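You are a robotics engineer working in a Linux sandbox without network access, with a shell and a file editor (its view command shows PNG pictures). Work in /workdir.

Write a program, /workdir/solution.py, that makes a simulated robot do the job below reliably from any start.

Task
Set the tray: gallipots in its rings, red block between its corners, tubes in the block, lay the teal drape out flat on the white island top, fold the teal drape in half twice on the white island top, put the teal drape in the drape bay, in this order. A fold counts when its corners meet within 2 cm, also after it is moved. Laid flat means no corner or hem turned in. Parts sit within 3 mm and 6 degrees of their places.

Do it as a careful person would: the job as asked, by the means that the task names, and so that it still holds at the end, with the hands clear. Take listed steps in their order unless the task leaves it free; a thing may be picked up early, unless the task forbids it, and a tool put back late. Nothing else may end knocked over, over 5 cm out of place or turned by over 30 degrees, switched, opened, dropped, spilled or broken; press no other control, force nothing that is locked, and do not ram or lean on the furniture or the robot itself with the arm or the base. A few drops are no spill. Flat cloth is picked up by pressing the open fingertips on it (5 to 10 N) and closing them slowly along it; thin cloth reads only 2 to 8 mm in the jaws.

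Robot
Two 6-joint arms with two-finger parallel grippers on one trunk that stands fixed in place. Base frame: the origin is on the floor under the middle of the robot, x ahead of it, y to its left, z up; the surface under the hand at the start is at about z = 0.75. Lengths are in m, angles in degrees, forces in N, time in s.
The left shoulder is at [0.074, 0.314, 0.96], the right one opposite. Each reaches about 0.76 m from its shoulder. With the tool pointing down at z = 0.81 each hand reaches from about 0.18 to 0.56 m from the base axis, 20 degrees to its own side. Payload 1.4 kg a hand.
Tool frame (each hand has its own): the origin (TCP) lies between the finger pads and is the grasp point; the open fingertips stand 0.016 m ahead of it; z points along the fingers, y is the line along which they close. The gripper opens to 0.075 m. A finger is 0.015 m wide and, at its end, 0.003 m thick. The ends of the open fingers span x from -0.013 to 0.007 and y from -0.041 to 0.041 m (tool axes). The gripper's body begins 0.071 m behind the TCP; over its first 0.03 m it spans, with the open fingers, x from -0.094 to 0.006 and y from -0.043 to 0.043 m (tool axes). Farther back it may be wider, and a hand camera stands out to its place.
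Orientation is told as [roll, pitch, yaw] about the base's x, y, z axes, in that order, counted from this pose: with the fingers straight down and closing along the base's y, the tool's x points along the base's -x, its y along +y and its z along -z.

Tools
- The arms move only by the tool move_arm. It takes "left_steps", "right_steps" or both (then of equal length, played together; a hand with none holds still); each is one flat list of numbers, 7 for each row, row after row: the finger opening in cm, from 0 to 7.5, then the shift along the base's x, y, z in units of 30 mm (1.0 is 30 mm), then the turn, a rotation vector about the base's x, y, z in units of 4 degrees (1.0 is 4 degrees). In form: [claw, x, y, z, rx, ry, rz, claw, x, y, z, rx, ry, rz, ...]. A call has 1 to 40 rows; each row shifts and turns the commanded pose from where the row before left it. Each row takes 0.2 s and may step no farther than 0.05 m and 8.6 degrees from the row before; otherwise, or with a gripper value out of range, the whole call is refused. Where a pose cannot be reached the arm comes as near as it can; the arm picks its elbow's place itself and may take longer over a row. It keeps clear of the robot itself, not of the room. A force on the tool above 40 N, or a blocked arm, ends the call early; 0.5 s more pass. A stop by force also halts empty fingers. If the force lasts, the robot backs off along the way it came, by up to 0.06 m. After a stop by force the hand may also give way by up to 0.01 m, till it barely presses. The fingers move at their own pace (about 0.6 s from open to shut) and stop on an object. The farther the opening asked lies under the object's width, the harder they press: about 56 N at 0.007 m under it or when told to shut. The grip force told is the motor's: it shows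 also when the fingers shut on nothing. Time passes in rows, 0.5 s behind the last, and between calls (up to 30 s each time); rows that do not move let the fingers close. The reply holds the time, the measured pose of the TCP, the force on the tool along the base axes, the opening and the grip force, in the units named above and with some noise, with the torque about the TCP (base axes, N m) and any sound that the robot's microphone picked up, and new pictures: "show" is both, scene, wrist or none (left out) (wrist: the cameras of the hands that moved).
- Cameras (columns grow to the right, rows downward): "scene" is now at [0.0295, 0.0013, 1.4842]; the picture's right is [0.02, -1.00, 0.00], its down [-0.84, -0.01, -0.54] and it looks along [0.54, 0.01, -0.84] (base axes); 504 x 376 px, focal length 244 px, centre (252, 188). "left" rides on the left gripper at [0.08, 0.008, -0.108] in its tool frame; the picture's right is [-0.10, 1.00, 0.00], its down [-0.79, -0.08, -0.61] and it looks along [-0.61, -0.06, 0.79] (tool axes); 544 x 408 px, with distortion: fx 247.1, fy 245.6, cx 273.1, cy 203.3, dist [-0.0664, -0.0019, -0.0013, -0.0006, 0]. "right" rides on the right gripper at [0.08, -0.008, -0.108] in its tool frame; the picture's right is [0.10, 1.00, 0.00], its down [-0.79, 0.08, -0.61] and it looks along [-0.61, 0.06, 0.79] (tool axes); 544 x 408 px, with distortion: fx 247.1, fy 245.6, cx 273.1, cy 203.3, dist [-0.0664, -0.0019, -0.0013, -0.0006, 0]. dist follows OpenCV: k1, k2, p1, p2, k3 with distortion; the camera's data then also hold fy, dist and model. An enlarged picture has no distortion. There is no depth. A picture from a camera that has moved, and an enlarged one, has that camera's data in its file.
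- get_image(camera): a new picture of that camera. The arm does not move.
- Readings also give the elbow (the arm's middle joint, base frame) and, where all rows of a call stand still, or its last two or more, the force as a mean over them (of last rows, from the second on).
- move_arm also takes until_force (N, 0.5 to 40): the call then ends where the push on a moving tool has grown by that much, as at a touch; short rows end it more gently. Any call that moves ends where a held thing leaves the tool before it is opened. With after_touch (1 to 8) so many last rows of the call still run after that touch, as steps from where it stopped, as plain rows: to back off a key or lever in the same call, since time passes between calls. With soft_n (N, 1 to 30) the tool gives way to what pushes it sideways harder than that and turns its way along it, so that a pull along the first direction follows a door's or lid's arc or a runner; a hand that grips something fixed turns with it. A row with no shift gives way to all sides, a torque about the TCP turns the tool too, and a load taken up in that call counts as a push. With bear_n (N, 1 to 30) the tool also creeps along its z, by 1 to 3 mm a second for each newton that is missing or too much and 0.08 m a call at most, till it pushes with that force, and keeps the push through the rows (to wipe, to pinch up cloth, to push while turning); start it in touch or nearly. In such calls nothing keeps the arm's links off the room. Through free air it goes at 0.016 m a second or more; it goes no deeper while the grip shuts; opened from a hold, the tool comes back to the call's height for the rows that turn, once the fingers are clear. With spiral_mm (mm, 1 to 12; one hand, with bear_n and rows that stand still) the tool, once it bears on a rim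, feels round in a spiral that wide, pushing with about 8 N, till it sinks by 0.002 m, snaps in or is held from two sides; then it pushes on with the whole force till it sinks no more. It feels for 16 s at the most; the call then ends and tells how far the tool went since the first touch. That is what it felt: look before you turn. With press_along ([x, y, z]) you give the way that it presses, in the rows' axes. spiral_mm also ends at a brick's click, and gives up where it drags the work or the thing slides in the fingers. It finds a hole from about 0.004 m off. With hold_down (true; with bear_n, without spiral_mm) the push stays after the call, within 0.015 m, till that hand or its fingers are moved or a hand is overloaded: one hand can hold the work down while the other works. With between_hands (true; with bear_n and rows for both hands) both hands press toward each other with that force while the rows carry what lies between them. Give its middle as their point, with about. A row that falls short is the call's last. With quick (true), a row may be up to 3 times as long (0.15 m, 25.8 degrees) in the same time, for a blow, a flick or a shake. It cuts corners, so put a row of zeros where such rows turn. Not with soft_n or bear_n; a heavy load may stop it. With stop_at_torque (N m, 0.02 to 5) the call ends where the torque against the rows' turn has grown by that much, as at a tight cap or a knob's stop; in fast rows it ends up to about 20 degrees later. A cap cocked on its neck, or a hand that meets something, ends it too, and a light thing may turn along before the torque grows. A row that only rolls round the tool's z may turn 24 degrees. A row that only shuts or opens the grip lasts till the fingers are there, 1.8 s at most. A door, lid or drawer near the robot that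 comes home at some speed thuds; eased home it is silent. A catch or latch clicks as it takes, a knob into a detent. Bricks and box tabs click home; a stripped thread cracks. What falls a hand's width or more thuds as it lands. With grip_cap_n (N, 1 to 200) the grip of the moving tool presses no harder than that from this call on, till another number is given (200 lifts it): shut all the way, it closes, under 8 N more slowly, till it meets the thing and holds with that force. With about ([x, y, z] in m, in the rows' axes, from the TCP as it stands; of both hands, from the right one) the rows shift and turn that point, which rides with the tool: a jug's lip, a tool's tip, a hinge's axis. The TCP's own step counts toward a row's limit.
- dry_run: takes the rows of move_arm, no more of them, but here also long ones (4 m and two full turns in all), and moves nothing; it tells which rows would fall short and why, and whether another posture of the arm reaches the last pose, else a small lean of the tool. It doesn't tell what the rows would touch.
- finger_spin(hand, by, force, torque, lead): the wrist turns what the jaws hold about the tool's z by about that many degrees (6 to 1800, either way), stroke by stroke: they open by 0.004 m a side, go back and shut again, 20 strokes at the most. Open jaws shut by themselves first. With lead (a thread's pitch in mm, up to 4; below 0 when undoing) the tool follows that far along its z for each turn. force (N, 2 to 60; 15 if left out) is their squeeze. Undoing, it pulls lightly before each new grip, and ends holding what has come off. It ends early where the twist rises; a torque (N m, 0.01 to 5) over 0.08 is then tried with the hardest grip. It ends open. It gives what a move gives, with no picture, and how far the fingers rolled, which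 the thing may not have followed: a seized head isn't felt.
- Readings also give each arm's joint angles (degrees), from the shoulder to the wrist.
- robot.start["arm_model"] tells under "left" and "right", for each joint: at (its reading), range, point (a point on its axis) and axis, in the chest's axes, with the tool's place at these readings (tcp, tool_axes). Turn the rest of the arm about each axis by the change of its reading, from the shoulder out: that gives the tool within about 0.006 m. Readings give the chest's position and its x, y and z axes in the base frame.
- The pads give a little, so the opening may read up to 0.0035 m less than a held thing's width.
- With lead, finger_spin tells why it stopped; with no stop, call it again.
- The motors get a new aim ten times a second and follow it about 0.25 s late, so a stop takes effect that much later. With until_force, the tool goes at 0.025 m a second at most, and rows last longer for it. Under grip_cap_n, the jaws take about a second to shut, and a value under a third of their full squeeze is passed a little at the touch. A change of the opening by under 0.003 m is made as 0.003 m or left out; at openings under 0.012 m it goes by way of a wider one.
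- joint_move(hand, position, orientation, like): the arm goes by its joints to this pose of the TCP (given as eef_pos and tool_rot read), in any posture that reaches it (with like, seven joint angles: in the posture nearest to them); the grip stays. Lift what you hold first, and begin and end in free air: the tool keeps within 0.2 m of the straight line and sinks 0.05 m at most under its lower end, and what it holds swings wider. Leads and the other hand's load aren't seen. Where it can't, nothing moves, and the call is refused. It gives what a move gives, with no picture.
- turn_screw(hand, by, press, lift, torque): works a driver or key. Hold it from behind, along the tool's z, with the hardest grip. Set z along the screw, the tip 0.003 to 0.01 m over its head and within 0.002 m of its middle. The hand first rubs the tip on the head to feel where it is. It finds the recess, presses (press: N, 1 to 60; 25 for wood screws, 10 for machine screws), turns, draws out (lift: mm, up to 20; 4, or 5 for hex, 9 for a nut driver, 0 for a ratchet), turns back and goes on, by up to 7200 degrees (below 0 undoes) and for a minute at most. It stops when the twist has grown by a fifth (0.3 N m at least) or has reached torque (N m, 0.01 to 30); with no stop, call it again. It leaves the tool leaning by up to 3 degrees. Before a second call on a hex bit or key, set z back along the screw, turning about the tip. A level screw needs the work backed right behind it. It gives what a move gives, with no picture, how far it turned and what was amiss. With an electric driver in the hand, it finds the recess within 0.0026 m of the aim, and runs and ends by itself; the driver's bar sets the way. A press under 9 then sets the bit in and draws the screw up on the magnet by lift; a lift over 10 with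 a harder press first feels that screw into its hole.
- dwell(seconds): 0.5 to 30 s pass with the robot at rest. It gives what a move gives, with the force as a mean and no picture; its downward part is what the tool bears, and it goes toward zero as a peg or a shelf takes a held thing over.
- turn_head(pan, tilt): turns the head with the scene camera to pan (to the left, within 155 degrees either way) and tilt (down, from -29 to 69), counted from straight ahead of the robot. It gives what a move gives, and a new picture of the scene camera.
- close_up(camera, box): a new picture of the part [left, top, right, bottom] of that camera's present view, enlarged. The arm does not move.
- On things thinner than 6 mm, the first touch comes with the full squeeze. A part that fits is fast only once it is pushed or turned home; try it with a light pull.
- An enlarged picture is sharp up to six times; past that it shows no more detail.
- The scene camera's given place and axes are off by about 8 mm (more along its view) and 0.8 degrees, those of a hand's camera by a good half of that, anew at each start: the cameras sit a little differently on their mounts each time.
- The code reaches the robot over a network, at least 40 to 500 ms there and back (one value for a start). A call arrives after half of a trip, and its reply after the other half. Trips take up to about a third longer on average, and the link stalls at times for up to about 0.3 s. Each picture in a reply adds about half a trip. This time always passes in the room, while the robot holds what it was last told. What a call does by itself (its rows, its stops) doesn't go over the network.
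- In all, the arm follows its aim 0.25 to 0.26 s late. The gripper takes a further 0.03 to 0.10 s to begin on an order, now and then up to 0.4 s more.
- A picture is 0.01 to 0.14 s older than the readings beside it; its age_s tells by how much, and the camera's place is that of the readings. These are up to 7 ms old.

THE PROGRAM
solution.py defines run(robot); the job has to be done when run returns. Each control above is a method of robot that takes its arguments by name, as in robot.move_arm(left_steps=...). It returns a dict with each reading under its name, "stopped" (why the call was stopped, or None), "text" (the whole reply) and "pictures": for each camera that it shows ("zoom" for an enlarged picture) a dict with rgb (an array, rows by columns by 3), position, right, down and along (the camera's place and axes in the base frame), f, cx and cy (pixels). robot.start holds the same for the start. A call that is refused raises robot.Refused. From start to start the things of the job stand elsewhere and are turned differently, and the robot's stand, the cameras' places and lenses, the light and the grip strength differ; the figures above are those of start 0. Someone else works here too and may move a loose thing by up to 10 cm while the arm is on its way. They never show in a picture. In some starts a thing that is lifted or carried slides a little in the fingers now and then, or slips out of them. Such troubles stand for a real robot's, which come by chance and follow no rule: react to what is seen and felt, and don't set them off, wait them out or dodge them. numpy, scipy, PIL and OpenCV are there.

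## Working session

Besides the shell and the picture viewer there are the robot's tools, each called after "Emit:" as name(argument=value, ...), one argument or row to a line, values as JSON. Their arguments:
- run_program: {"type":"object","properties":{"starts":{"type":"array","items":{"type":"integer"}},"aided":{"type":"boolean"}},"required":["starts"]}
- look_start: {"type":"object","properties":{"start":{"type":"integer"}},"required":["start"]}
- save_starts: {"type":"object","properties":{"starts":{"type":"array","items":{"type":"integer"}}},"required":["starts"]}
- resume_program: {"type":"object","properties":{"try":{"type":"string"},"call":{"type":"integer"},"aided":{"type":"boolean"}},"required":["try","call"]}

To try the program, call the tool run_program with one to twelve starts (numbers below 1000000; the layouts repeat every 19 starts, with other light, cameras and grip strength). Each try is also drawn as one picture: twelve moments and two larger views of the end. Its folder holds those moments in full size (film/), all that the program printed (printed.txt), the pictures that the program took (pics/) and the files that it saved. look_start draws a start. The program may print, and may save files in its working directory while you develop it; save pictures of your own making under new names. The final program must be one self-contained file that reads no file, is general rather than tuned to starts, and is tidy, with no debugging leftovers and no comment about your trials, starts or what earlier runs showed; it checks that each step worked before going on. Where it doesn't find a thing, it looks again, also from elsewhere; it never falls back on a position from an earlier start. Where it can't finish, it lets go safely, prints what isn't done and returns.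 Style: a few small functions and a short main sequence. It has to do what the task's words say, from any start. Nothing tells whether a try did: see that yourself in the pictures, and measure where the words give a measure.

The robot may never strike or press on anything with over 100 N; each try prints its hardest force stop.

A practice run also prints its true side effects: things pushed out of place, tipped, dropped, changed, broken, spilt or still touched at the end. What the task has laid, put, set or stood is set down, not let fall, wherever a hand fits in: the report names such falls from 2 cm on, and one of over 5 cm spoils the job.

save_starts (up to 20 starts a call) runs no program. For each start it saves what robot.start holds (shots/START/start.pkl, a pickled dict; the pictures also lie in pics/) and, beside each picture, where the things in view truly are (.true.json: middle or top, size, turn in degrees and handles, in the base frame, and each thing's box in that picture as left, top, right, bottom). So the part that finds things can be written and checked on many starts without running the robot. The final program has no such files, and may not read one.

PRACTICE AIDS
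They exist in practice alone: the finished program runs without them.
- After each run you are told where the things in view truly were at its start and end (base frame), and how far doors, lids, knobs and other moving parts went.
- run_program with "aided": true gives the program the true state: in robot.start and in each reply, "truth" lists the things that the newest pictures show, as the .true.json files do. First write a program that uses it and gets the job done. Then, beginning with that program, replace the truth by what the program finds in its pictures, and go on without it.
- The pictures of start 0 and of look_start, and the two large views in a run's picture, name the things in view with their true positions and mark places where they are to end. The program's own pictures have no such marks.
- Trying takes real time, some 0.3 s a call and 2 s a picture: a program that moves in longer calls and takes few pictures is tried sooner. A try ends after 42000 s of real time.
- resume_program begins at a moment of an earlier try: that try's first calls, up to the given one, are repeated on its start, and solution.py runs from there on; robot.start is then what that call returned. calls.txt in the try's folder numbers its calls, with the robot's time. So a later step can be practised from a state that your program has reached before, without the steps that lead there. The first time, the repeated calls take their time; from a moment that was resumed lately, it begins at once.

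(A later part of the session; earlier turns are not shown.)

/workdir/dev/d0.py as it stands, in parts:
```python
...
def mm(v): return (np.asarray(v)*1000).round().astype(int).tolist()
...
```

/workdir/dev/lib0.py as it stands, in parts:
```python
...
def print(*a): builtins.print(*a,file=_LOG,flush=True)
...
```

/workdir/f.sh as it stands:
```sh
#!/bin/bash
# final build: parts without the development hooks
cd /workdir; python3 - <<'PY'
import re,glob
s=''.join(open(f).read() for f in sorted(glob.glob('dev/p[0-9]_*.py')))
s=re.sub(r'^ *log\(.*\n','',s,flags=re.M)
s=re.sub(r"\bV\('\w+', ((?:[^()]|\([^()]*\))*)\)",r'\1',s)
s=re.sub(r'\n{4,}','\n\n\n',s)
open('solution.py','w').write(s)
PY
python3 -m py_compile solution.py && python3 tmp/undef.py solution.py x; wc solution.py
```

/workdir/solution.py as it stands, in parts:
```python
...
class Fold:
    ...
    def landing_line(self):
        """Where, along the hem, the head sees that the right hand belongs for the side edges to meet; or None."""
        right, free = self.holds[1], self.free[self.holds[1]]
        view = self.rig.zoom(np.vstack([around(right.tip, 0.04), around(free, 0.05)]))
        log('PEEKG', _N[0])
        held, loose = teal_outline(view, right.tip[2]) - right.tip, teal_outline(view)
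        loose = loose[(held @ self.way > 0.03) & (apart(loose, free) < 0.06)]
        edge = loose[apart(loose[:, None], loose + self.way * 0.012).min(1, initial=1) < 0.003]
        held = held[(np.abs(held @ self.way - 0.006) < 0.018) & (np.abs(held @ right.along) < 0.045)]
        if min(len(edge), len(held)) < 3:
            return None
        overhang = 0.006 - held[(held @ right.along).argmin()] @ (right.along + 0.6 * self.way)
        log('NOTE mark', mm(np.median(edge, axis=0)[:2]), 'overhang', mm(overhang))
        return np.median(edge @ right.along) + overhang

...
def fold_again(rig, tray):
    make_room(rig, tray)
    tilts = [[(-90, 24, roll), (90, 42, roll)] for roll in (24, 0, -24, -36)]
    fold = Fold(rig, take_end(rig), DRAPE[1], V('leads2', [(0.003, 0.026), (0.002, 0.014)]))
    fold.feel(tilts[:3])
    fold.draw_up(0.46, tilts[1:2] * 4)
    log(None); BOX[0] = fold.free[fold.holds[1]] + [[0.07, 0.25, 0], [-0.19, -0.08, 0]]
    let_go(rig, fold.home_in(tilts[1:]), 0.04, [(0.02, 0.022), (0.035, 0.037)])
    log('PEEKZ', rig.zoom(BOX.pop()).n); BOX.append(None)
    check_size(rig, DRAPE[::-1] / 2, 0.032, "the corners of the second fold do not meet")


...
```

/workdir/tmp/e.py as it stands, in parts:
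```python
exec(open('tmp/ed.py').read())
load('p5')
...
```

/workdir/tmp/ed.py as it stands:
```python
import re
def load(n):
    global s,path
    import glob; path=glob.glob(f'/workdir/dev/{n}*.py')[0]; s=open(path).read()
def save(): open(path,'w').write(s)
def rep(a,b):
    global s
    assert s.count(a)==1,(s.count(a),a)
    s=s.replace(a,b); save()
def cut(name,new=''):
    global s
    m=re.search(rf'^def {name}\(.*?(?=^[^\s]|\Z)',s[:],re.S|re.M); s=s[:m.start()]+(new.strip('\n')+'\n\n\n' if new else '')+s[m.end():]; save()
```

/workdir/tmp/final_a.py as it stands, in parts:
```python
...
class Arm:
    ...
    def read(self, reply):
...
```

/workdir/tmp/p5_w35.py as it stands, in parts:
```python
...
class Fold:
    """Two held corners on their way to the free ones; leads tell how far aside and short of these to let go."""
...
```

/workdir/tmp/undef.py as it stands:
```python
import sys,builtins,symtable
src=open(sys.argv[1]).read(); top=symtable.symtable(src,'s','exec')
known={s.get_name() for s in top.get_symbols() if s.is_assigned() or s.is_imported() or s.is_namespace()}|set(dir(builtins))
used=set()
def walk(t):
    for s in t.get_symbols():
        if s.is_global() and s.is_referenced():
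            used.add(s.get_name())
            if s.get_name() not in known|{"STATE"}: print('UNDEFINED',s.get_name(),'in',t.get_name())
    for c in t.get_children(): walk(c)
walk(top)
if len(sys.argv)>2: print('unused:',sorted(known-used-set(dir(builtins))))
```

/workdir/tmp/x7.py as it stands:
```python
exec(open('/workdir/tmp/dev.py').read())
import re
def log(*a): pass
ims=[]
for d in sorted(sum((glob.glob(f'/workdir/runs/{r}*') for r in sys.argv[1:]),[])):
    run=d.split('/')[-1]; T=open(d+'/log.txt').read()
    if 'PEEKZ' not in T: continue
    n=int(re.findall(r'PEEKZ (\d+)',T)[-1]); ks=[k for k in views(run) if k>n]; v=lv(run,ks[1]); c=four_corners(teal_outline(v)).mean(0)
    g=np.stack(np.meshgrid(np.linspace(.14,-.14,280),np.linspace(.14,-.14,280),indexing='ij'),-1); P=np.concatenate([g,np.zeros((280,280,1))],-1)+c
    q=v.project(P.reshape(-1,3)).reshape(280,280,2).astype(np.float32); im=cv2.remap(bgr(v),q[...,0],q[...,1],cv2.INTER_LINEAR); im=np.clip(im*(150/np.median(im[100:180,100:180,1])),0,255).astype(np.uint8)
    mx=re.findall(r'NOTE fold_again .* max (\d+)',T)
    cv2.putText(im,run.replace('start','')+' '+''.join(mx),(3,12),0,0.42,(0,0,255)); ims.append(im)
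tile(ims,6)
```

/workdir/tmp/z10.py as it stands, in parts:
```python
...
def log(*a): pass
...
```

```bash
cd /workdir
cat > tmp/k4.sh <<'E'
#!/bin/bash
for d in /workdir/runs/$1_start*; do echo -n "${d##*start}: "; grep -E "NOTE (key home|key felt|key b |fold_again|fold_once|key blunt .*1|key draw|key missed|key lip|key RETRY|FAILED)" $d/log.txt | sed 's/NOTE //; s/key //; s/fold_once/f1/; s/fold_again/f2/; s/, /,/g' | tr '\n' ';' | cut -c1-700; done
E
chmod +x tmp/k4.sh; cat > tmp/st.py <<'E'
import re,sys,glob,numpy as np
np.set_printoptions(precision=1,suppress=True,linewidth=200)
for key in ('fold_once','fold_again','key b'):
    X=[eval(m[-1]) for r in sys.argv[1:] for f in sorted(glob.glob(f'/workdir/runs/{r}_start*/log.txt')) if (m:=re.findall(rf'NOTE {key} (\[\[.*\]\])',open(f).read()))]
    X=np.array(X,float)
    if X.shape[1]==3: X=np.concatenate([X,X[:,1:2]-X[:,2:3]],1)
    print(key,len(X),'mean',*X.mean(0),'sd',*X.std(0)[:,:2])
E
tmp/k4.sh 162; python3 tmp/st.py 162; python3 tmp/z8.py 162; python3 tmp/z10.py 162 | tail -3; python3 tmp/x7.py 162
```

```text
145: f1 [[-8,3,17],[4,11,14]] max 19;felt l 2;felt r -11;home -4 bias [0,2] off [3,-1,3];f2 [[3,0,2],[5,14,3],[-1,0,5]] max 15;b [[3,3,2],[6,16,3],[-7,3,6]] max 18;
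151: lip 179;f1 [[-9,-10,19],[2,12,17]] max 23;felt l -2;felt r -22;home 7 bias [0,3] off [7,-1,-2];f2 [[-2,2,12],[1,3,15],[-7,-3,16]] max 17;b [[0,3,2],[5,5,3],[-9,0,8]] max 15;
157: f1 [[-15,3,20],[0,12,18]] max 25;felt l 1;felt r -13;home -2 bias [0,6] off [2,0,1];f2 [[5,0,2],[5,7,3],[-4,-2,4]] max 12;b [[4,3,0],[5,10,2],[-5,2,4]] max 12;
160: lip 310;f1 [[-5,-2,18],[10,15,15]] max 23;draw r 12;felt l -1;felt r -5;home -1 bias [1,14] off [-1,1,1];f2 [[2,-7,2],[-2,3,3],[-2,10,5]] max 17;b [[4,-5,2],[1,8,3],[-4,13,6]] max 20;
164: f1 [[-4,7,16],[10,12,14]] max 20;felt l -3;felt r -9;home -6 bias [-1,-16] off [1,0,3];f2 [[8,-3,2],[5,-4,3],[0,-5,4]] max 8;b [[8,2,2],[2,-8,1],[-7,-7,4]] max 17;
168: lip 203;f1 [[4,-12,18],[8,13,11]] max 22;felt l -5;felt r -7;home 0 bias [1,7] off [2,-1,3];f2 [[-3,-8,1],[21,-5,0],[12,4,3]] max 24;b [[0,-7,1],[24,-6,0],[11,1,4]] max 24;
173: f1 [[-12,3,20],[8,13,13]] max 23;felt l -1;felt r -15;home -4 bias [1,11] off [1,-2,0];f2 [[8,0,1],[6,7,3],[3,5,4]] max 9;b [[7,3,2],[5,14,3],[-6,8,5]] max 15;
181: f1 [[-3,5,10],[5,11,14]] max 18;felt l -2;felt r 9;home -8 bias [1,6] off [1,1,2];f2 [[5,0,1],[7,10,3],[0,7,7]] max 12;b [[6,3,3],[10,15,3],[-3,8,6]] max 18;
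187: f1 [[-13,3,19],[4,16,15]] max 23;felt l -2;felt r -8;home -6 bias [1,15] off [0,1,2];f2 [[8,2,1],[5,3,3],[7,10,5]] max 13;b [[10,4,2],[5,7,3],[6,11,5]] max 13;
188: f1 [[-12,3,21],[9,13,14]] max 24;felt l -4;felt r -7;home -7 bias [0,10] off [2,-1,0];f2 [[4,-1,10],[12,14,2],[9,13,4]] max 18;b [[4,0,3],[12,15,3],[7,12,6]] max 19;
191: f1 [[-18,2,23],[12,13,9]] max 29;felt l -1;felt r 0;home -5 bias [1,14] off [1,1,0];f2 [[7,-3,8],[9,5,6],[6,12,7]] max 15;b [[6,1,3],[11,10,3],[1,15,7]] max 16;
193: f1 [[-21,2,20],[-2,13,16]] max 29;felt l 1;felt r -14;home -1 bias [-1,12] off [0,0,-1];f2 [[7,8,1],[2,8,2],[1,5,4]] max 10;b [[6,11,1],[4,14,2],[-3,10,5]] max 14;
fold_once 12 mean [-9.7  0.6 18.4] [ 5.8 12.8 14.2] sd [6.7 5.6] [4.2 1.4]
fold_again 12 mean [ 4.3 -0.8  3.6] [6.3 5.4 3.8] [2.  4.7 5.7] [ 4.3  0.8 -1.8] sd [3.6 4. ] [5.6 5.7] [5.3 5.8] [3.4 6.8]
key b 12 mean [4.8 1.8 1.9] [7.5 8.3 2.4] [-1.6  6.3  5.5] [ 9.1  2.  -3.1] sd [2.9 4.3] [5.9 7.7] [6.1 6.2] [4.2 6. ]
162_start145 now [-22  13] end [0 7] z 21 true z B 45 pick [ 24. -30.] lean 42 roll 17 D moved [1. 0.]
162_start151 now [-26 -11] end [-2 -1] z 16 true z B 30 pick [ 35. -22.] lean 42 roll 16 D moved [12.  2.]
162_start157 now [-23  -2] end [-2  2] z 19 true z B 40 pick [ 26. -38.] lean 42 roll 24 D moved [0. 0.]
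162_start160 now [-23   9] end [-4 10] z 19 true z B 28 pick [ 27. -41.] lean 42 roll 24 D moved [0. 0.]
162_start164 now [-19 -14] end [-1 -3] z 21 true z B 37 pick [ 22. -10.] lean 42 roll 23 D moved [0. 0.]
162_start168 now [-18  -2] end [17  6] z 21 true z B 38 pick [ 28. -42.] lean 42 roll 29 D moved [1. 0.]
162_start173 now [-20   3] end [0 6] z 18 true z B 42 pick [ 23. -41.] lean 42 roll 24 D moved [0. 0.]
162_start181 now [-19   4] end [0 9] z 20 true z B 33 pick [ 20. -38.] lean 42 roll 24 D moved [1. 1.]
162_start187 now [-18   2] end [2 6] z 20 true z B 43 pick [ 22. -52.] lean 43 roll 24 D moved [-0.  1.]
162_start188 now [-16  12] end [ 8 14] z 18 true z B 42 pick [ 21. -44.] lean 42 roll 23 D moved [0. 0.]
162_start191 now [-14   2] end [ 3 10] z 18 true z B 36 pick [ 22. -49.] lean 42 roll 30 D moved [-0.  1.]
162_start193 now [-27  -1] end [-2  3] z 17 true z B 35 pick [ 26. -44.] lean 42 roll 24 D moved [-1.  0.]
162_193      3     5     8     3     2    -3   -31     4     2    22    -3    -4   -31     6     2    23    -3
mean       5.7   4.2  -0.6   1.0   2.5  -2.6 -22.1   7.5   0.0  22.4  -1.4  -2.5 -22.7   8.6  -0.6  22.6  -1.4
std        4.7   5.1   4.0   6.7   4.8   6.4   6.5   7.4   5.5   3.9   3.2   6.2   6.8   7.5   5.7   3.9   3.2
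```

View /workdir/tmp/m.png

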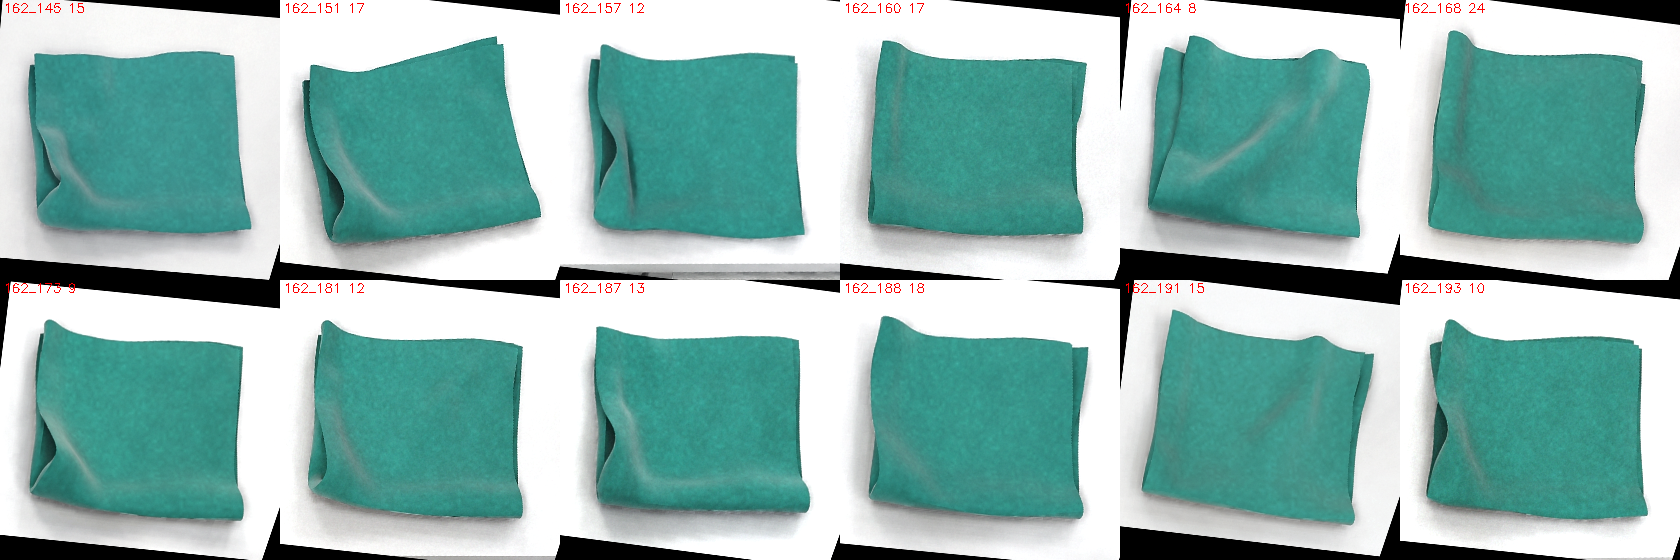

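```bash
cd /workdir && for s in 168 151; do grep -A14 "NOTE key home" runs/162_start$s/log.txt | cut -c1-330; done; python3 tmp/z8.py 162 >/dev/null
```

```text
NOTE key home 0 bias [1, 7] off [2, -1, 3]
#220 move_arm t=452.9 | l n=1 at [ 0.4169 -0.1216  0.7819] err [ 1.2 -1.8 -0.8][-0.2 -0.2  0.7 -1.3 -0.8 -0. ] F[ 2.2 -2.8 -0.5] w=0.0022 g=59.6 | r n=1 at [ 0.4092 -0.2715  0.7815] err [0.6 2.4 3.2][ 0.1  0.1 -0.6  0.8 -0.7  0. ] F[-8.3  3.9  1.5] w=0.0024 g=60.4 
#221 move_arm t=454.1 | l n=1 at [ 0.4176 -0.1229  0.7854] err [ 1.9 -2.9  2.8][-0.1  0.1 -0.8  0.1 -0.6 -0. ] F[-0.1  0.4  0.6] w=0.0022 g=60.1 | r n=1 at [ 0.4095 -0.2735  0.7813] err [1.  0.4 3. ][-0.1  0.1 -0.7  0.8 -0.4 -0. ] F[0.6 1.3 1.1] w=0.0024 g=59.9 
#222 get_image t=None {'camera': 'scene'} taken
DRAPE [[439, -285, 758], [420, -286, 787], [426, -274, 800], [443, -277, 751]] {'top_z': 0.82, 'lies_open': 0.24}
#223 close_up t=None {'camera': 'scene', 'box': [249, 172, 350, 247]}
PEEKM 223
#224 get_image t=None {'camera': 'right'} taken
PEEKR 224
NOTE release [([418, -130, 771], 'took', [14, 39], 'z', [0.04, -0.43, -0.9], 'y', [0.99, -0.13, 0.11]), ([405, -262, 771], 'took', [14, 23], 'z', [-0.28, 0.72, -0.64], 'y', [-0.86, 0.12, 0.5])]
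#225 move_arm t=466.9 | l n=2 at [ 0.411  -0.1136  0.7774] err [-4.9  6.3 -4.6][-0.1  0.9 -1.1  2.6 -0.1 -0. ] F[-0.5  0.5  0.9] w=0.0403 g=0.1 | r n=2 at [ 0.4108 -0.2761  0.7787] err [ 2.6 -2.2  0.5][-0.2  0.1 -0.5  0.   0.1  0. ] F[1.8 1.1 0.6] w=0.0403 g=0.1 
#226 move_arm t=470.4 | l n=10 at [ 0.4321 -0.1063  0.8467] err [-6.9 10.6 -7.1][-0.  -0.2  1.4  1.5  0.7  0.4] F[-4.5  4.9 -0.6] w=0.0403 g=0.1 | r n=10 at [ 0.4396 -0.2833  0.8498] err [ 1.4 -3.6 -1.4][-0.3  0.1 -0.2 -0.3  0.6  0.1] F[ 4.6 -0.1 -0.4] w=0.0403 g=0.1 
#227 move_arm t=476.2 | r n=24 at [ 0.1716 -0.5327  0.9389] err [ 1.8 -2.6 -0.9][ 0.4  0.1  0.1 -0.9  0.7  0.6] F[ 2.8 -4.1  1.3] w=0.0403 g=0.0 
#228 move_arm t=483.0 | l n=29 at [0.1645 0.5388 0.9394] err [-5.1  8.6 -0.2][-2.1  2.4 -2.4  1.3 -0.6 -1.7] F[2.8 3.6 2. ] w=0.0403 g=0.0 
#229 close_up t=None {'camera': 'scene', 'box': [249, 172, 350, 247]}
NOTE key home 7 bias [0, 3] off [7, -1, -2]
#218 move_arm t=366.8 | l n=1 at [ 0.4292 -0.1305  0.7862] err [-2.5 -2.7  3.5][ 0.3 -0.8  0.9 -0.6 -0.3  0.4] F[-0.9 -0.2  1.8] w=0.0024 g=52.6 | r n=1 at [ 0.4505 -0.2801  0.7765] err [ 4.5 -0.5 -3. ][ 0.1 -0.3  0.7 -2.1  0.1  0.2] F[-7.9  1.9  1.3] w=0.0025 g=52.1 
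#219 move_arm t=367.8 | l n=1 at [ 0.4303 -0.1248  0.7778] err [-1.5  3.  -4.4][-0.1  0.3  0.4  0.1  0.1  0.2] F[-8.5  8.9  0.2] w=0.0024 g=51.6 | r n=1 at [ 0.4499 -0.2802  0.7772] err [ 3.9 -0.6 -2.2][ 0.   0.2 -0.3 -0.9  0.1  0.1] F[-3.2  0.2  0.8] w=0.0025 g=52.4 
#220 get_image t=None {'camera': 'scene'} taken
DRAPE [[466, -272, 770], [444, -287, 779], [444, -290, 783], [478, -279, 751]] {'top_z': 0.8, 'lies_open': 0.25}
#221 close_up t=None {'camera': 'scene', 'box': [250, 171, 350, 246]}
PEEKM 221
#222 get_image t=None {'camera': 'right'} taken
PEEKR 222
NOTE release [([432, -131, 763], 'took', [14, 36], 'z', [0.08, -0.4, -0.91], 'y', [1.0, -0.01, 0.1]), ([447, -269, 766], 'took', [14, 23], 'z', [-0.21, 0.67, -0.71], 'y', [-0.96, 0.02, 0.29])]
#223 move_arm t=369.2 | l n=2 at [ 0.4316 -0.1243  0.779 ] err [-0.2  3.6 -3.3][-0.2  0.3  0.1  0.3  0.1  0.2] F[-3.5  2.9  0.8] w=0.0404 g=0.0 | r n=2 at [ 0.4488 -0.2797  0.7774] err [ 2.8 -0.1 -2. ][ 0.1  0.5 -0.6 -0.3  0.1  0. ] F[-1.5  0.6  1.2] w=0.0394 g=0.1 
#224 move_arm t=372.4 | l n=10 at [ 0.4587 -0.1247  0.8535] err [ 0.1 -0.1 -0.3][-0.1  0.4 -0.8  0.6 -0.2  0.4] F[ 5.2 -5.8  0.1] w=0.0404 g=0.1 | r n=10 at [ 0.4701 -0.2801  0.8483] err [-6.2 -0.  -3.4][-0.  -0.2  1.4 -0.1  0.2  0.2] F[ 5.1 -0.7 -0.2] w=0.0394 g=0.0 
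#225 move_arm t=378.2 | r n=26 at [ 0.1691 -0.5278  0.9374] err [-1.   2.1 -2.4][ 0.5  1.4 -0.5  1.1  0.6 -0.1] F[ 1.1 -1.1  0.3] w=0.0394 g=0.0 
#226 move_arm t=384.4 | l n=28 at [0.1665 0.5297 0.9437] err [-3.3 -0.5  3.4][-0.7 -1.1  0.3  0.2 -0.1 -0.3] F[ 0.7 -1.5 -2.1] w=0.0404 g=0.1 
#227 close_up t=None {'camera': 'scene', 'box': [250, 171, 350, 246]}
```

View /workdir/tmp/m.png

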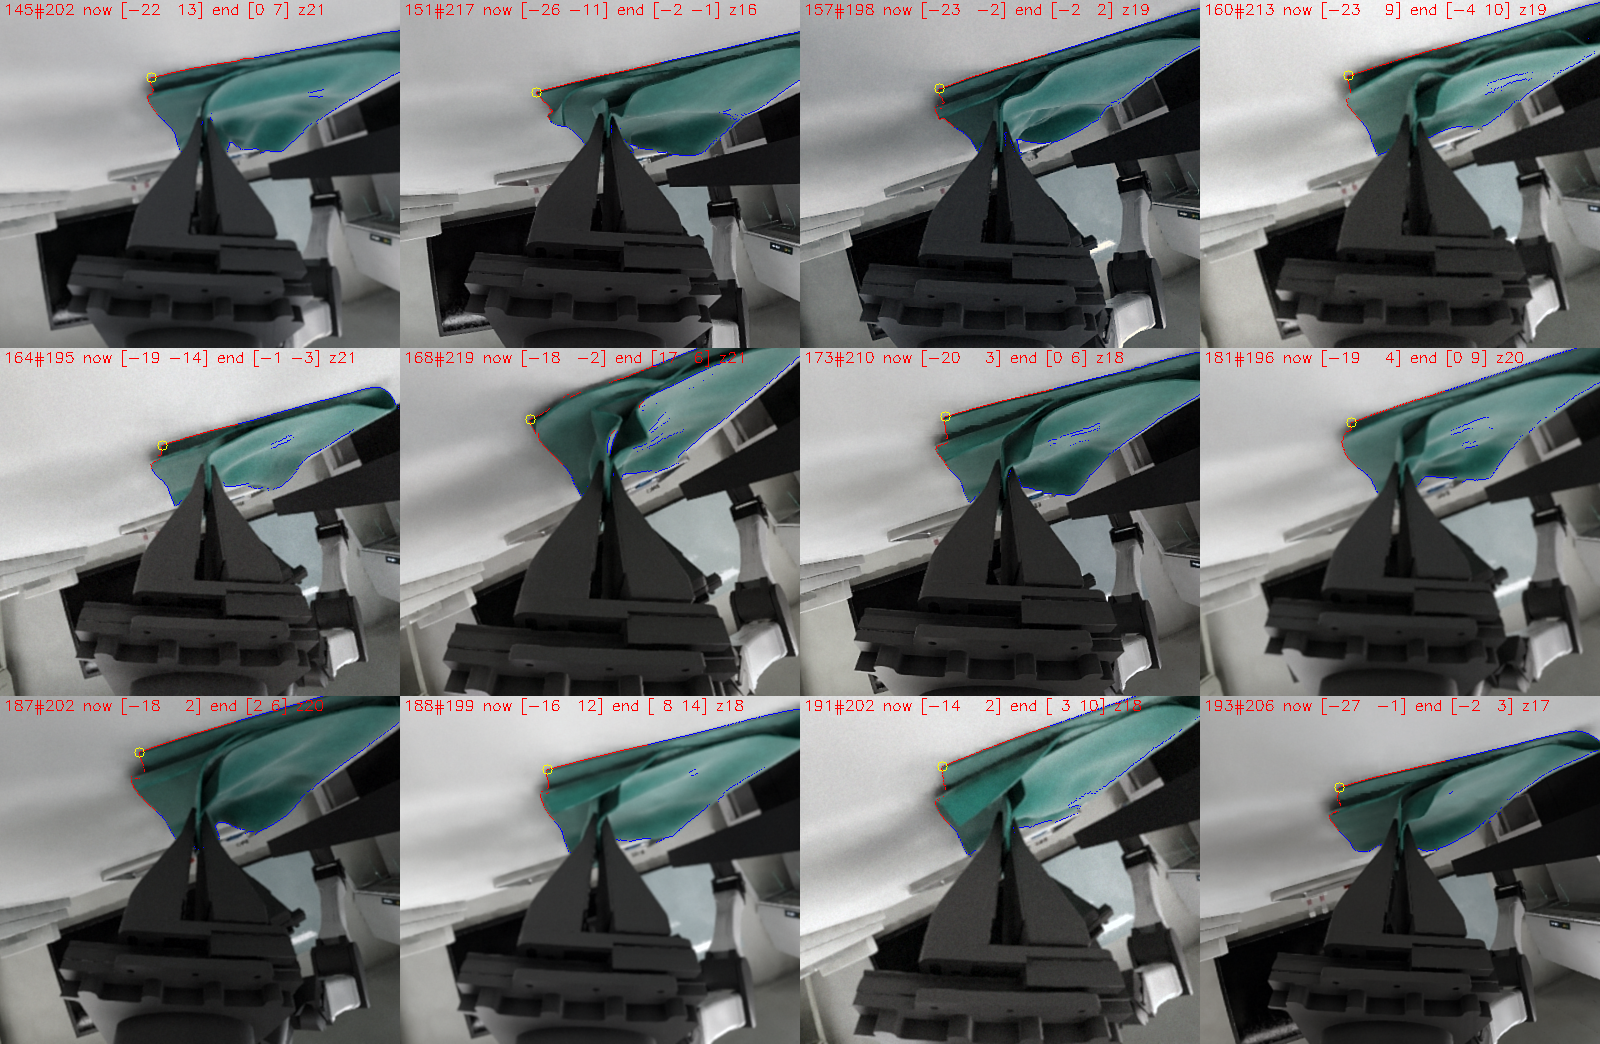

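```bash
cd /workdir && python3 - <<'E'
exec(open('tmp/ed.py').read())
load('p5')
rep("overhang = 0.006 - held[","overhang = -held[")
rep("[(0.003, 0.026), (0.002, 0.014)]","[(0.001, 0.033), (0.002, 0.015)]")
E
./f.sh && sed -n '/^# -* .*parts/,/^# -* seeing the drape/p' solution.py | sed -n '150,500p'; grep -n "^# ---" solution.py
```

```text
unused: ['run']
 1956 12015 96073 solution.py
    low, high = tray[:3, 3] - [0.13, 0.15, 0], tray[:3, 3] + [0.48, 0.3, 0]
    view = rig.zoom([low, high, level([low[0], high[1]], TOP + 0.06), level([high[0], low[1]], TOP)])
    return {GALLIPOT: rim_guesses(view, low, high)[:len(RINGS)],
            BLOCK: find_parts(view, BLOCK, low, high), TUBE: find_parts(view, TUBE, low, high)}


def sight_hole(view, tray, hole):
    """The tray's frame, shifted across the line of sight so that this hole lies where it shows."""
    for part, place, doubt in ((BLOCK, CORNERS, 0.004), (HOLE, hole + UP * TUBE.sunk, 0.0007)):
        seen = fit_part([view], part, tray @ frame(place), [doubt] * 3 + [0.001, 0.001, 0.02], True)
        if seen is not None:
            sight = unit(seen[:3, 3] - view.origin)
            tray = shifted(tray, np.cross(sight, np.cross(seen[:3, 3] - placed(tray, place), sight)))
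    return tray


# ---------------------------------------------------------------- setting the parts

PLACES = [(GALLIPOT, RINGS[1]), (GALLIPOT, RINGS[0]), (BLOCK, CORNERS),
          (TUBE, CORNERS + HOLES[0]), (TUBE, CORNERS + HOLES[1])]
ASIDE = np.array([0.09, 0.2, TOP - FLOOR])    # a place beside the tray that is free once the gallipots are set
FINGER = [[-0.002, 0.012], [-0.008, 0], [0.003, 0], [-0.02, -0.02], [-0.006, -0.02], [0.008, -0.02],
          [-0.038, -0.045], [-0.02, -0.045], [0, -0.045], [0.018, -0.045]]


def rim_balls(tray):
    rim = np.vstack([np.linspace(a, b, 24) for a, b in zip(TRAY_RIM, np.roll(TRAY_RIM, 1, axis=0))])
    return np.c_[placed(tray, rim) - UP * 0.006, np.full(len(rim), 0.01)]


def finger_balls(hand, opening):
    points = [[x, side * (opening / 2 + 0.001), z] for x, z in FINGER for side in (-1, 1)]
    return np.c_[placed(hand, points), np.full(len(points), 0.005)]


def backed(hand, distance):
    return shifted(hand, unit(UP - hand[:3, 2]) * distance)


def easiest(arm, options):
    """The first of some lists of poses that the arm takes at ease, else the least awkward one."""
    best = (np.inf, None)
    for poses in options:
        strain = max(arm.strain(pose) for pose in poses)
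        if strain == 0:
            return poses
        best = min(best, (strain, poses), key=lambda found: found[0])
    if best[1] is None:
        raise Failed(f"a place is out of the {arm.side} arm's reach")
    return best[1]


def choose_part(rig, tray, step):
    """Where the part for this step stands; all else on the table becomes an obstacle."""
    part, place = PLACES[step]
    for _ in head_views(rig):
        found = survey_parts(rig, tray)
        done = [kind.balls(tray @ frame(spot)) for kind, spot in PLACES[:step]]
        loose = [pose for pose in found[part]
                 if all(kind is not part or apart(pose[:3, 3], placed(tray, spot)) > 0.02
                        for kind, spot in PLACES[:step])]
        chosen = nearest(loose, placed(tray, place))
        if chosen is not None:
            others = [kind.balls(pose) for kind in found for pose in found[kind]
                      if apart(pose[:3, 3], chosen[:3, 3]) > 0.02]
            rig.left.obstacles = np.vstack([rim_balls(tray), *done, *others])
            return chosen
    raise Failed(f"no {part.name} was found standing free")


def opening_for(part, pose, hand):
    return min(OPEN, part.size[np.abs(hand[:3, 1] @ pose[:3, :2]).argmax()] + 0.02)


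def choose_grasp(arm, part, pose):
    """The handiest pose of the hand round a part that leaves the fingers room."""
    point = placed(pose, UP * part.grip_at)
    yaws = arm.bearing(point) + np.array([0, -25, 25, -50, 50, -75, 75])
    if part is BLOCK:
        yaws = wrapped(heading(pose[:3, 0]), 180) + np.array([0, -90, 90])
    tilts = [(yaw, lean) for yaw in yaws for lean in np.arange(0, 51, 2.5 if part is BLOCK else 5)]
    hands = (hand_pose(point, *tilt) for tilt in sorted(tilts, key=lambda tilt: tilt[1] > 40))
    free = (hand for hand in hands
            if ball_gap(finger_balls(hand, opening_for(part, pose, hand)), arm.obstacles) > -0.005 * (part is BLOCK))
    return easiest(arm, ([hand, shifted(hand, UP * 0.04), backed(hand, 0.09)] for hand in free))[0]


def check_held(arm, part):
    if np.abs(arm.width - part.size[:2]).min() > 0.005:
        raise Slipped(f"the {part.name} is not in the fingers")


def take(rig, arm, part, pose):
    """Closes in on a part, looking at it again and again, and lifts it; returns its pose in the hand."""
    hand = choose_grasp(arm, part, pose)
    arm.opening = opening_for(part, pose, hand)
    rig.travel({arm: backed(hand, 0.09)})
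    for back in (0.035, 0, None):
        view = rig.zoom(around(placed(pose, part.shape.mean(0)), 0.05), arm)
        foot, doubt = pose[:3, 3], 0.03 if back else 0.012
        seen = nearest(find_parts(view, part, foot - doubt, foot + doubt, 0.01, [] if back else [pose]), foot)
        if seen is None:
            raise Slipped(f"the {part.name} is not where it was seen")
        yaw = wrapped(heading(seen[:3, 0]), 180) if part is BLOCK else heading(hand[:3, 1]) - 90
        pose, twist = upright(seen[:3, 3], yaw), np.radians(wrapped(yaw - heading(hand[:3, 1]), 90))
        hand = frame(placed(seen, UP * part.grip_at), turn(UP * twist) @ hand[:3, :3])
        if back is not None:
            if rig.move({arm: [backed(hand, back)]}, speed=0.06):
                raise Slipped(f"the hand met something on its way to the {part.name}")
            rig.settle({arm: backed(hand, back)}, 0.002, 2)
    held = np.linalg.inv(arm.pose) @ pose
    held[1, 3] = 0
    rig.grip([arm], 0, grip_cap_n=20)
    check_held(arm, part)
    rig.move({arm: [shifted(hand, UP * (0.042 if part is TUBE else 0.03))]}, speed=0.05)
    check_held(arm, part)
    return held


def bring(rig, arm, part, held, tray, place):
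    """Carries the part over its place, no higher than need be; returns how it is to be turned on the tray."""
    spins = {GALLIPOT: (0, -25, -50, -90), BLOCK: (0, 180), TUBE: (-50, -70, -90)}[part]
    hand = np.linalg.inv(held)
    end, = easiest(arm, ([tray @ upright(place, spin) @ hand] for spin in spins))
    start = arm.pose
    for height in TOP + np.array([0.03, 0.05, 0.07, 0.1]):
        way = np.linspace(level((start @ held)[:3, 3], height), level(placed(tray, place), height), 40)
        below = apart(way[:, None], arm.obstacles[:, :3]).min(0) < part.size[1] / 2 + arm.obstacles[:, 3] + 0.008
        if np.max(arm.obstacles[below, 2:].sum(1), initial=0) < height - 0.004:
            break
    over = shifted(end, UP * max(height - (end @ held)[2, 3], part.sunk + (0.03 if part is TUBE else 0.02)))
    rig.move({arm: [backed(start, max(0, height - (start @ held)[2, 3])), over]}, speed=0.12)
    check_held(arm, part)
    return heading((np.linalg.inv(tray) @ end @ held)[:3, 0])


def shows_holes(rig, arm, pose):
    """Whether the block, in this pose, has its holes on top."""
    view = rig.zoom(around(placed(pose, UP * 0.02), 0.05), arm)
    inner, outer = (view.sample(darkness(view) + redness(view), placed(pose, HOLES[:, None] + circle(radius, TUBE.sunk)))
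                    for radius in (0.006, 0.012))
    return np.percentile(inner - outer, 85) > 0.14


def check_block(rig, arm, held, tray):
    """Sets the block aside, to be taken anew, if it is held awkwardly; if it lies on its side, rolls it over there."""
    by_ends = held[1, 1] > 0.7 and held[2, 2] < -0.85
    toppled = by_ends and not shows_holes(rig, arm, arm.pose @ held)
    if by_ends and not toppled and arm.reaches(tray @ frame(CORNERS) @ np.linalg.inv(held)):
        return
    pose = tray @ upright(ASIDE, bring(rig, arm, BLOCK, held, tray, ASIDE))
    rig.move({arm: [pose @ np.linalg.inv(held)]}, speed=0.04)
    for opening, lean in ((OPEN, -15), (0, 50)) if toppled else ():
        rig.grip([arm], opening)
        rig.move({arm: [hand_pose(placed(pose, UP * 0.028), heading(tray[:3, 0]), lean)]}, speed=0.04)
    raise Slipped("the red block was held too awkwardly for its place")


def watch(rig, part, pose, tray, goal, doubts, footless):
    """The poses of a part, or None, and of the tray, as the left hand sees them; both hands look at a tube."""
    points, views = np.vstack([around(placed(at, UP * 0.02), 0.055) for at in (pose, tray @ goal)]), []
    for arm in rig.arms if part is TUBE else [rig.left]:
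        view = rig.zoom(points, arm)
        if part is TUBE:
            seen = sight_hole(view, tray, goal[:3, 3])
        else:
            whole = rig.look(arm)
            marks = sight_marks(whole, tray, 0.01)
            seen = whole.pose @ np.linalg.inv(marks[0]) if marks else tray
        tray = seen if arm is rig.left else tray
        view.pose = tray @ np.linalg.inv(seen) @ view.pose
        views.append(view)
    seen = fit_part(views, part, pose, doubts, footless)
    if seen is None and part is TUBE:
        seen = fit_part(views[1:], part, pose, doubts, footless)
    return seen, tray


def levers_of(arm, point):
    """How a point that rides with the hand moves as base, shoulder and elbow turn."""
    joints, axes, _ = arm.chain(arm.angles + arm.offsets)
    return np.cross(axes, point - joints)[:3].T


def line_up(rig, arm, foot, mouth, play):
    """Sets base and elbow so that the shoulder alone takes a point in the hand to a mouth just below it.

    Slow joints go in jerks, so this is done by trial; returns the number of trials. A blocked hand backs off.
    """
    way = np.sign(arm.way[:3])
    for count in range(80):
        point = placed(arm.pose, foot)
        levers, above = levers_of(arm, point), point[2] - mouth[2]
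        short = np.linalg.solve(levers, mouth - point)
        aside = np.linalg.norm(levers - np.outer(levers[:, 1], levers[2] / levers[2, 1]), axis=0)
        step = np.clip(short * 0.7, -0.006, 0.006) * (np.abs(short) * aside > play)
        step[1] = (np.sign(0.011 - above) + np.sign(0.002 - above)) * 0.0006 / levers[2, 1]
        if not (step.any() or way.any()) or arm.width < 0.005:
            break
        if np.abs(arm.aim - arm.angles)[:3].max() > 0.033:
            rig.move({arm: [shifted(arm.pose, UP * 0.012)]}, speed=0.05, learn=False)
            break
        rig.play({arm: [arm.aim + np.r_[step + (np.sign(step) - way) * FRICTION[:3] / 2, 0, 0, 0]]})
        way, arm.way = np.sign(step), np.zeros(6)
    return count


def sink(rig, arm, foot, ends):
    """Takes a point in the hand through these places with the wrist at rest; returns how far it fell short."""
    point, aim, aims = placed(arm.pose, foot), arm.aim, []
    levers = levers_of(arm, point)
    for run in np.diff([point, *ends], axis=0):
        count = 1 + int(np.linalg.norm(run) / 0.004)
        step = np.r_[np.linalg.solve(levers, run) / count, 0, 0, 0]
        way = np.sign(step) * (np.abs(step) > 0.002)
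        aim, arm.way = aim + (way - arm.way) * FRICTION / 2, way
        aims += [aim + step * (index + 1) for index in range(count)]
        aim = aims[-1]
    rig.play({arm: aims})
    return (placed(arm.pose, foot) - ends[-1])[2]


def put(rig, arm, part, held, tray, goal):
    """Lowers the held part into its place, looking at both on the way; begins anew if it catches on the rim."""
    doubts = [0.004, 0.002, 0.004, 0.02, 0.05, 0.02]
    for _ in range(8):
        for looks in range(6):
            seen, tray = watch(rig, part, arm.pose @ held, tray, goal, doubts, part is TUBE)
            held = held if seen is None else np.linalg.inv(arm.pose) @ seen
            mouth, foot = placed(tray @ goal, UP * part.sunk), held[:3, 3]
            arc = levers_of(arm, mouth)[:, 1] / levers_of(arm, mouth)[2, 1]
            if not looks:
                over, lean = upright(mouth, heading((tray @ goal)[:3, 0])), toward(arm.bearing(mouth) - 90) * 0.055
                rig.move({arm: [shifted(over, arc * 0.013, lean * (part is TUBE)) @ np.linalg.inv(held)]}, speed=0.05)
            trials = line_up(rig, arm, foot, mouth, 0.0004 + 0.0001 * looks if part is TUBE and looks else 0.001)
            check_held(arm, part)
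            if looks and (not trials or part is not TUBE):
                break
        point, depth = placed(arm.pose, foot), min(part.sunk, 0.008)
        if sink(rig, arm, foot, [point - arc * (point[2] - mouth[2] + 0.0015), mouth - UP * depth]) < depth / 2:
            sink(rig, arm, foot, [mouth - UP * (part.sunk - 0.001)])
            return tray
        rig.move({arm: [shifted(arm.pose, UP * 0.022)]}, speed=0.05, learn=False)
    raise Failed(f"the {part.name} does not go into its place")


def stands_in_hole(rig, arm, tray, goal):
    """Whether this hand sees a tube's tint straight over the hole."""
    view = rig.zoom(around(placed(tray @ goal, UP * 0.02), 0.055), arm)
    axis = placed(sight_hole(view, tray, goal[:3, 3]) @ goal, [np.outer(np.linspace(0.028, 0.036, 5), UP)])
    return np.median(view.sample(pinkness(view), axis)) > 0.18


def sits(rig, arm, part, tray, goal):
    """Lets go of the part, and tells whether it stands in its place; one that leans on the rim is nudged in."""
    hand, top = arm.pose, frame(UP * part.size[2])
    for _ in range(4):
        rig.grip([arm], min(0.072, part.size[1] * 1.3))
        rig.move({arm: [shifted(hand, UP * 0.035)]}, speed=0.05, learn=False)
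        if part is TUBE:
            return all(stands_in_hole(rig, eye, tray, goal) for eye in rig.arms)
        pose, tray = watch(rig, part, tray @ goal, tray, goal, [0.004, 0.004, 0.0002, 0.1, 0.1, 0.1], True)
        off = np.ones(6) if pose is None else gap(tray @ goal @ top, pose @ top)
        if np.linalg.norm(off[:2]) < 0.002 and np.linalg.norm(off[3:]) < 0.085:
            return True
        if np.linalg.norm(off[:2]) > 0.008:
            break
        rig.move({arm: [hand]}, speed=0.05, learn=False)
        rig.grip([arm], 0)
        rig.move({arm: [shifted(arm.pose, unit(level(off, 0)) * 0.004)]}, speed=0.02, learn=False)
    return False


def withdraw(rig, arm):
    """Opens the fingers and takes the hand up and back to its resting place."""
    if arm.opening == 0:
        rig.grip([arm], min(OPEN, arm.width + 0.014))
    rise = max(0, TOP + 0.125 - arm.point[2])
    pose = backed(arm.pose, rise)
    if not arm.solve(pose, arm.angles)[1]:
        pose = shifted(arm.pose, unit(UP - toward(arm.bearing(arm.point))) * rise)
    rig.move({arm: [pose]}, speed=0.12)
    rig.travel({arm: rest_pose(arm)})


def set_part(rig, tray, step):
    part, place = PLACES[step]
    arm = rig.left
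    for _ in range(8):
        try:
            pose = choose_part(rig, tray, step)
            if part is TUBE:
                rig.travel({rig.right: hand_pose(placed(tray, place) + UP * 0.16 - toward(50) * 0.19, 50, 17)})
            held = take(rig, arm, part, pose)
            if part is BLOCK:
                check_block(rig, arm, held, tray)
            goal = upright(place, bring(rig, arm, part, held, tray, place))
            seated = sits(rig, arm, part, put(rig, arm, part, held, tray, goal), goal)
        except Slipped:
            seated = False
        for hand in rig.arms if part is TUBE else [arm]:
            withdraw(rig, hand)
        if seated:
            return
    raise Failed(f"a {part.name} would not sit in its place")


def set_tray(rig, tray):
    for step in range(len(PLACES)):
        set_part(rig, tray, step)
    parts = [part.balls(tray @ frame(place)) for part, place in PLACES]
    for arm in rig.arms:
        arm.obstacles = np.vstack([rim_balls(tray), *parts]) + [0, 0, 0, 0.003]
    rig.grip([rig.left], OPEN, grip_cap_n=200)


# ---------------------------------------------------------------- seeing the drape
22:# ---------------------------------------------------------------- geometry
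101:# ---------------------------------------------------------------- pictures
174:# ---------------------------------------------------------------- arms
486:# ---------------------------------------------------------------- outlines and shapes
539:# ---------------------------------------------------------------- the tray's blue marks
637:# ---------------------------------------------------------------- learning how cameras and hands really stand
743:# ---------------------------------------------------------------- seeing the parts
908:# ---------------------------------------------------------------- setting the parts
1208:# ---------------------------------------------------------------- seeing the drape
1319:# ---------------------------------------------------------------- holding the drape by a hem
1573:# ---------------------------------------------------------------- sliding the drape under the fingertips
1601:# ---------------------------------------------------------------- spreading, folding and stowing the drape
1909:# ---------------------------------------------------------------- the job
```

```bash
cd /workdir && cp solution.py tmp/final_b.py && cat tmp/fin.py && tail -3 tmp/fin_more.py
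```

```text
# final corner sets of unaided tries (mm)
F={
138:[[636,141,757],[633,138,758],[625,136,761],[633,142,755]],
139:[[603,124,756],[609,128,756],[598,126,760],[605,128,755]],
140:[[618,129,757],[623,120,756],[616,126,761],[616,131,755]],
141:[[583,101,757],[584,103,758],[576,100,760],[579,96,755]],
142:[[566,-13,756],[568,-15,757],[559,-15,760],[563,-15,755]],
143:[[600,17,756],[607,5,755],[597,10,762],[596,23,755]],
144:[[559,129,762],[577,144,756],[562,139,761],[568,136,755]],
145:[[566,133,760],[560,152,758],[558,138,774],[563,132,755]],
146:[[566,119,756],[568,118,757],[557,119,760],[568,128,755]],
147:[[562,-20,757],[567,-15,757],[556,-21,761],[566,-16,755]],
148:[[567,-14,757],[573,1,758],[561,-18,758],[562,-18,755]],
149:[[539,66,756],[554,55,755],[543,57,759],[532,65,755]],
}
import numpy as np,sys
exec(open('/workdir/tmp/fin_more.py').read())
for k,c in F.items():
    if k<int(sys.argv[1]): continue
    c=np.array(c,float); d=lambda i,j:round(np.linalg.norm(c[i]-c[j]))
    print(k,'AD',d(0,3),'BC',d(1,2),'| AB',d(0,1),'DC',d(2,3),'| AC',d(0,2),'BD',d(1,3),' A-D',(c[0]-c[3])[:2],'B-C',(c[1]-c[2])[:2],'C-D',(c[2]-c[3])[:2])
```

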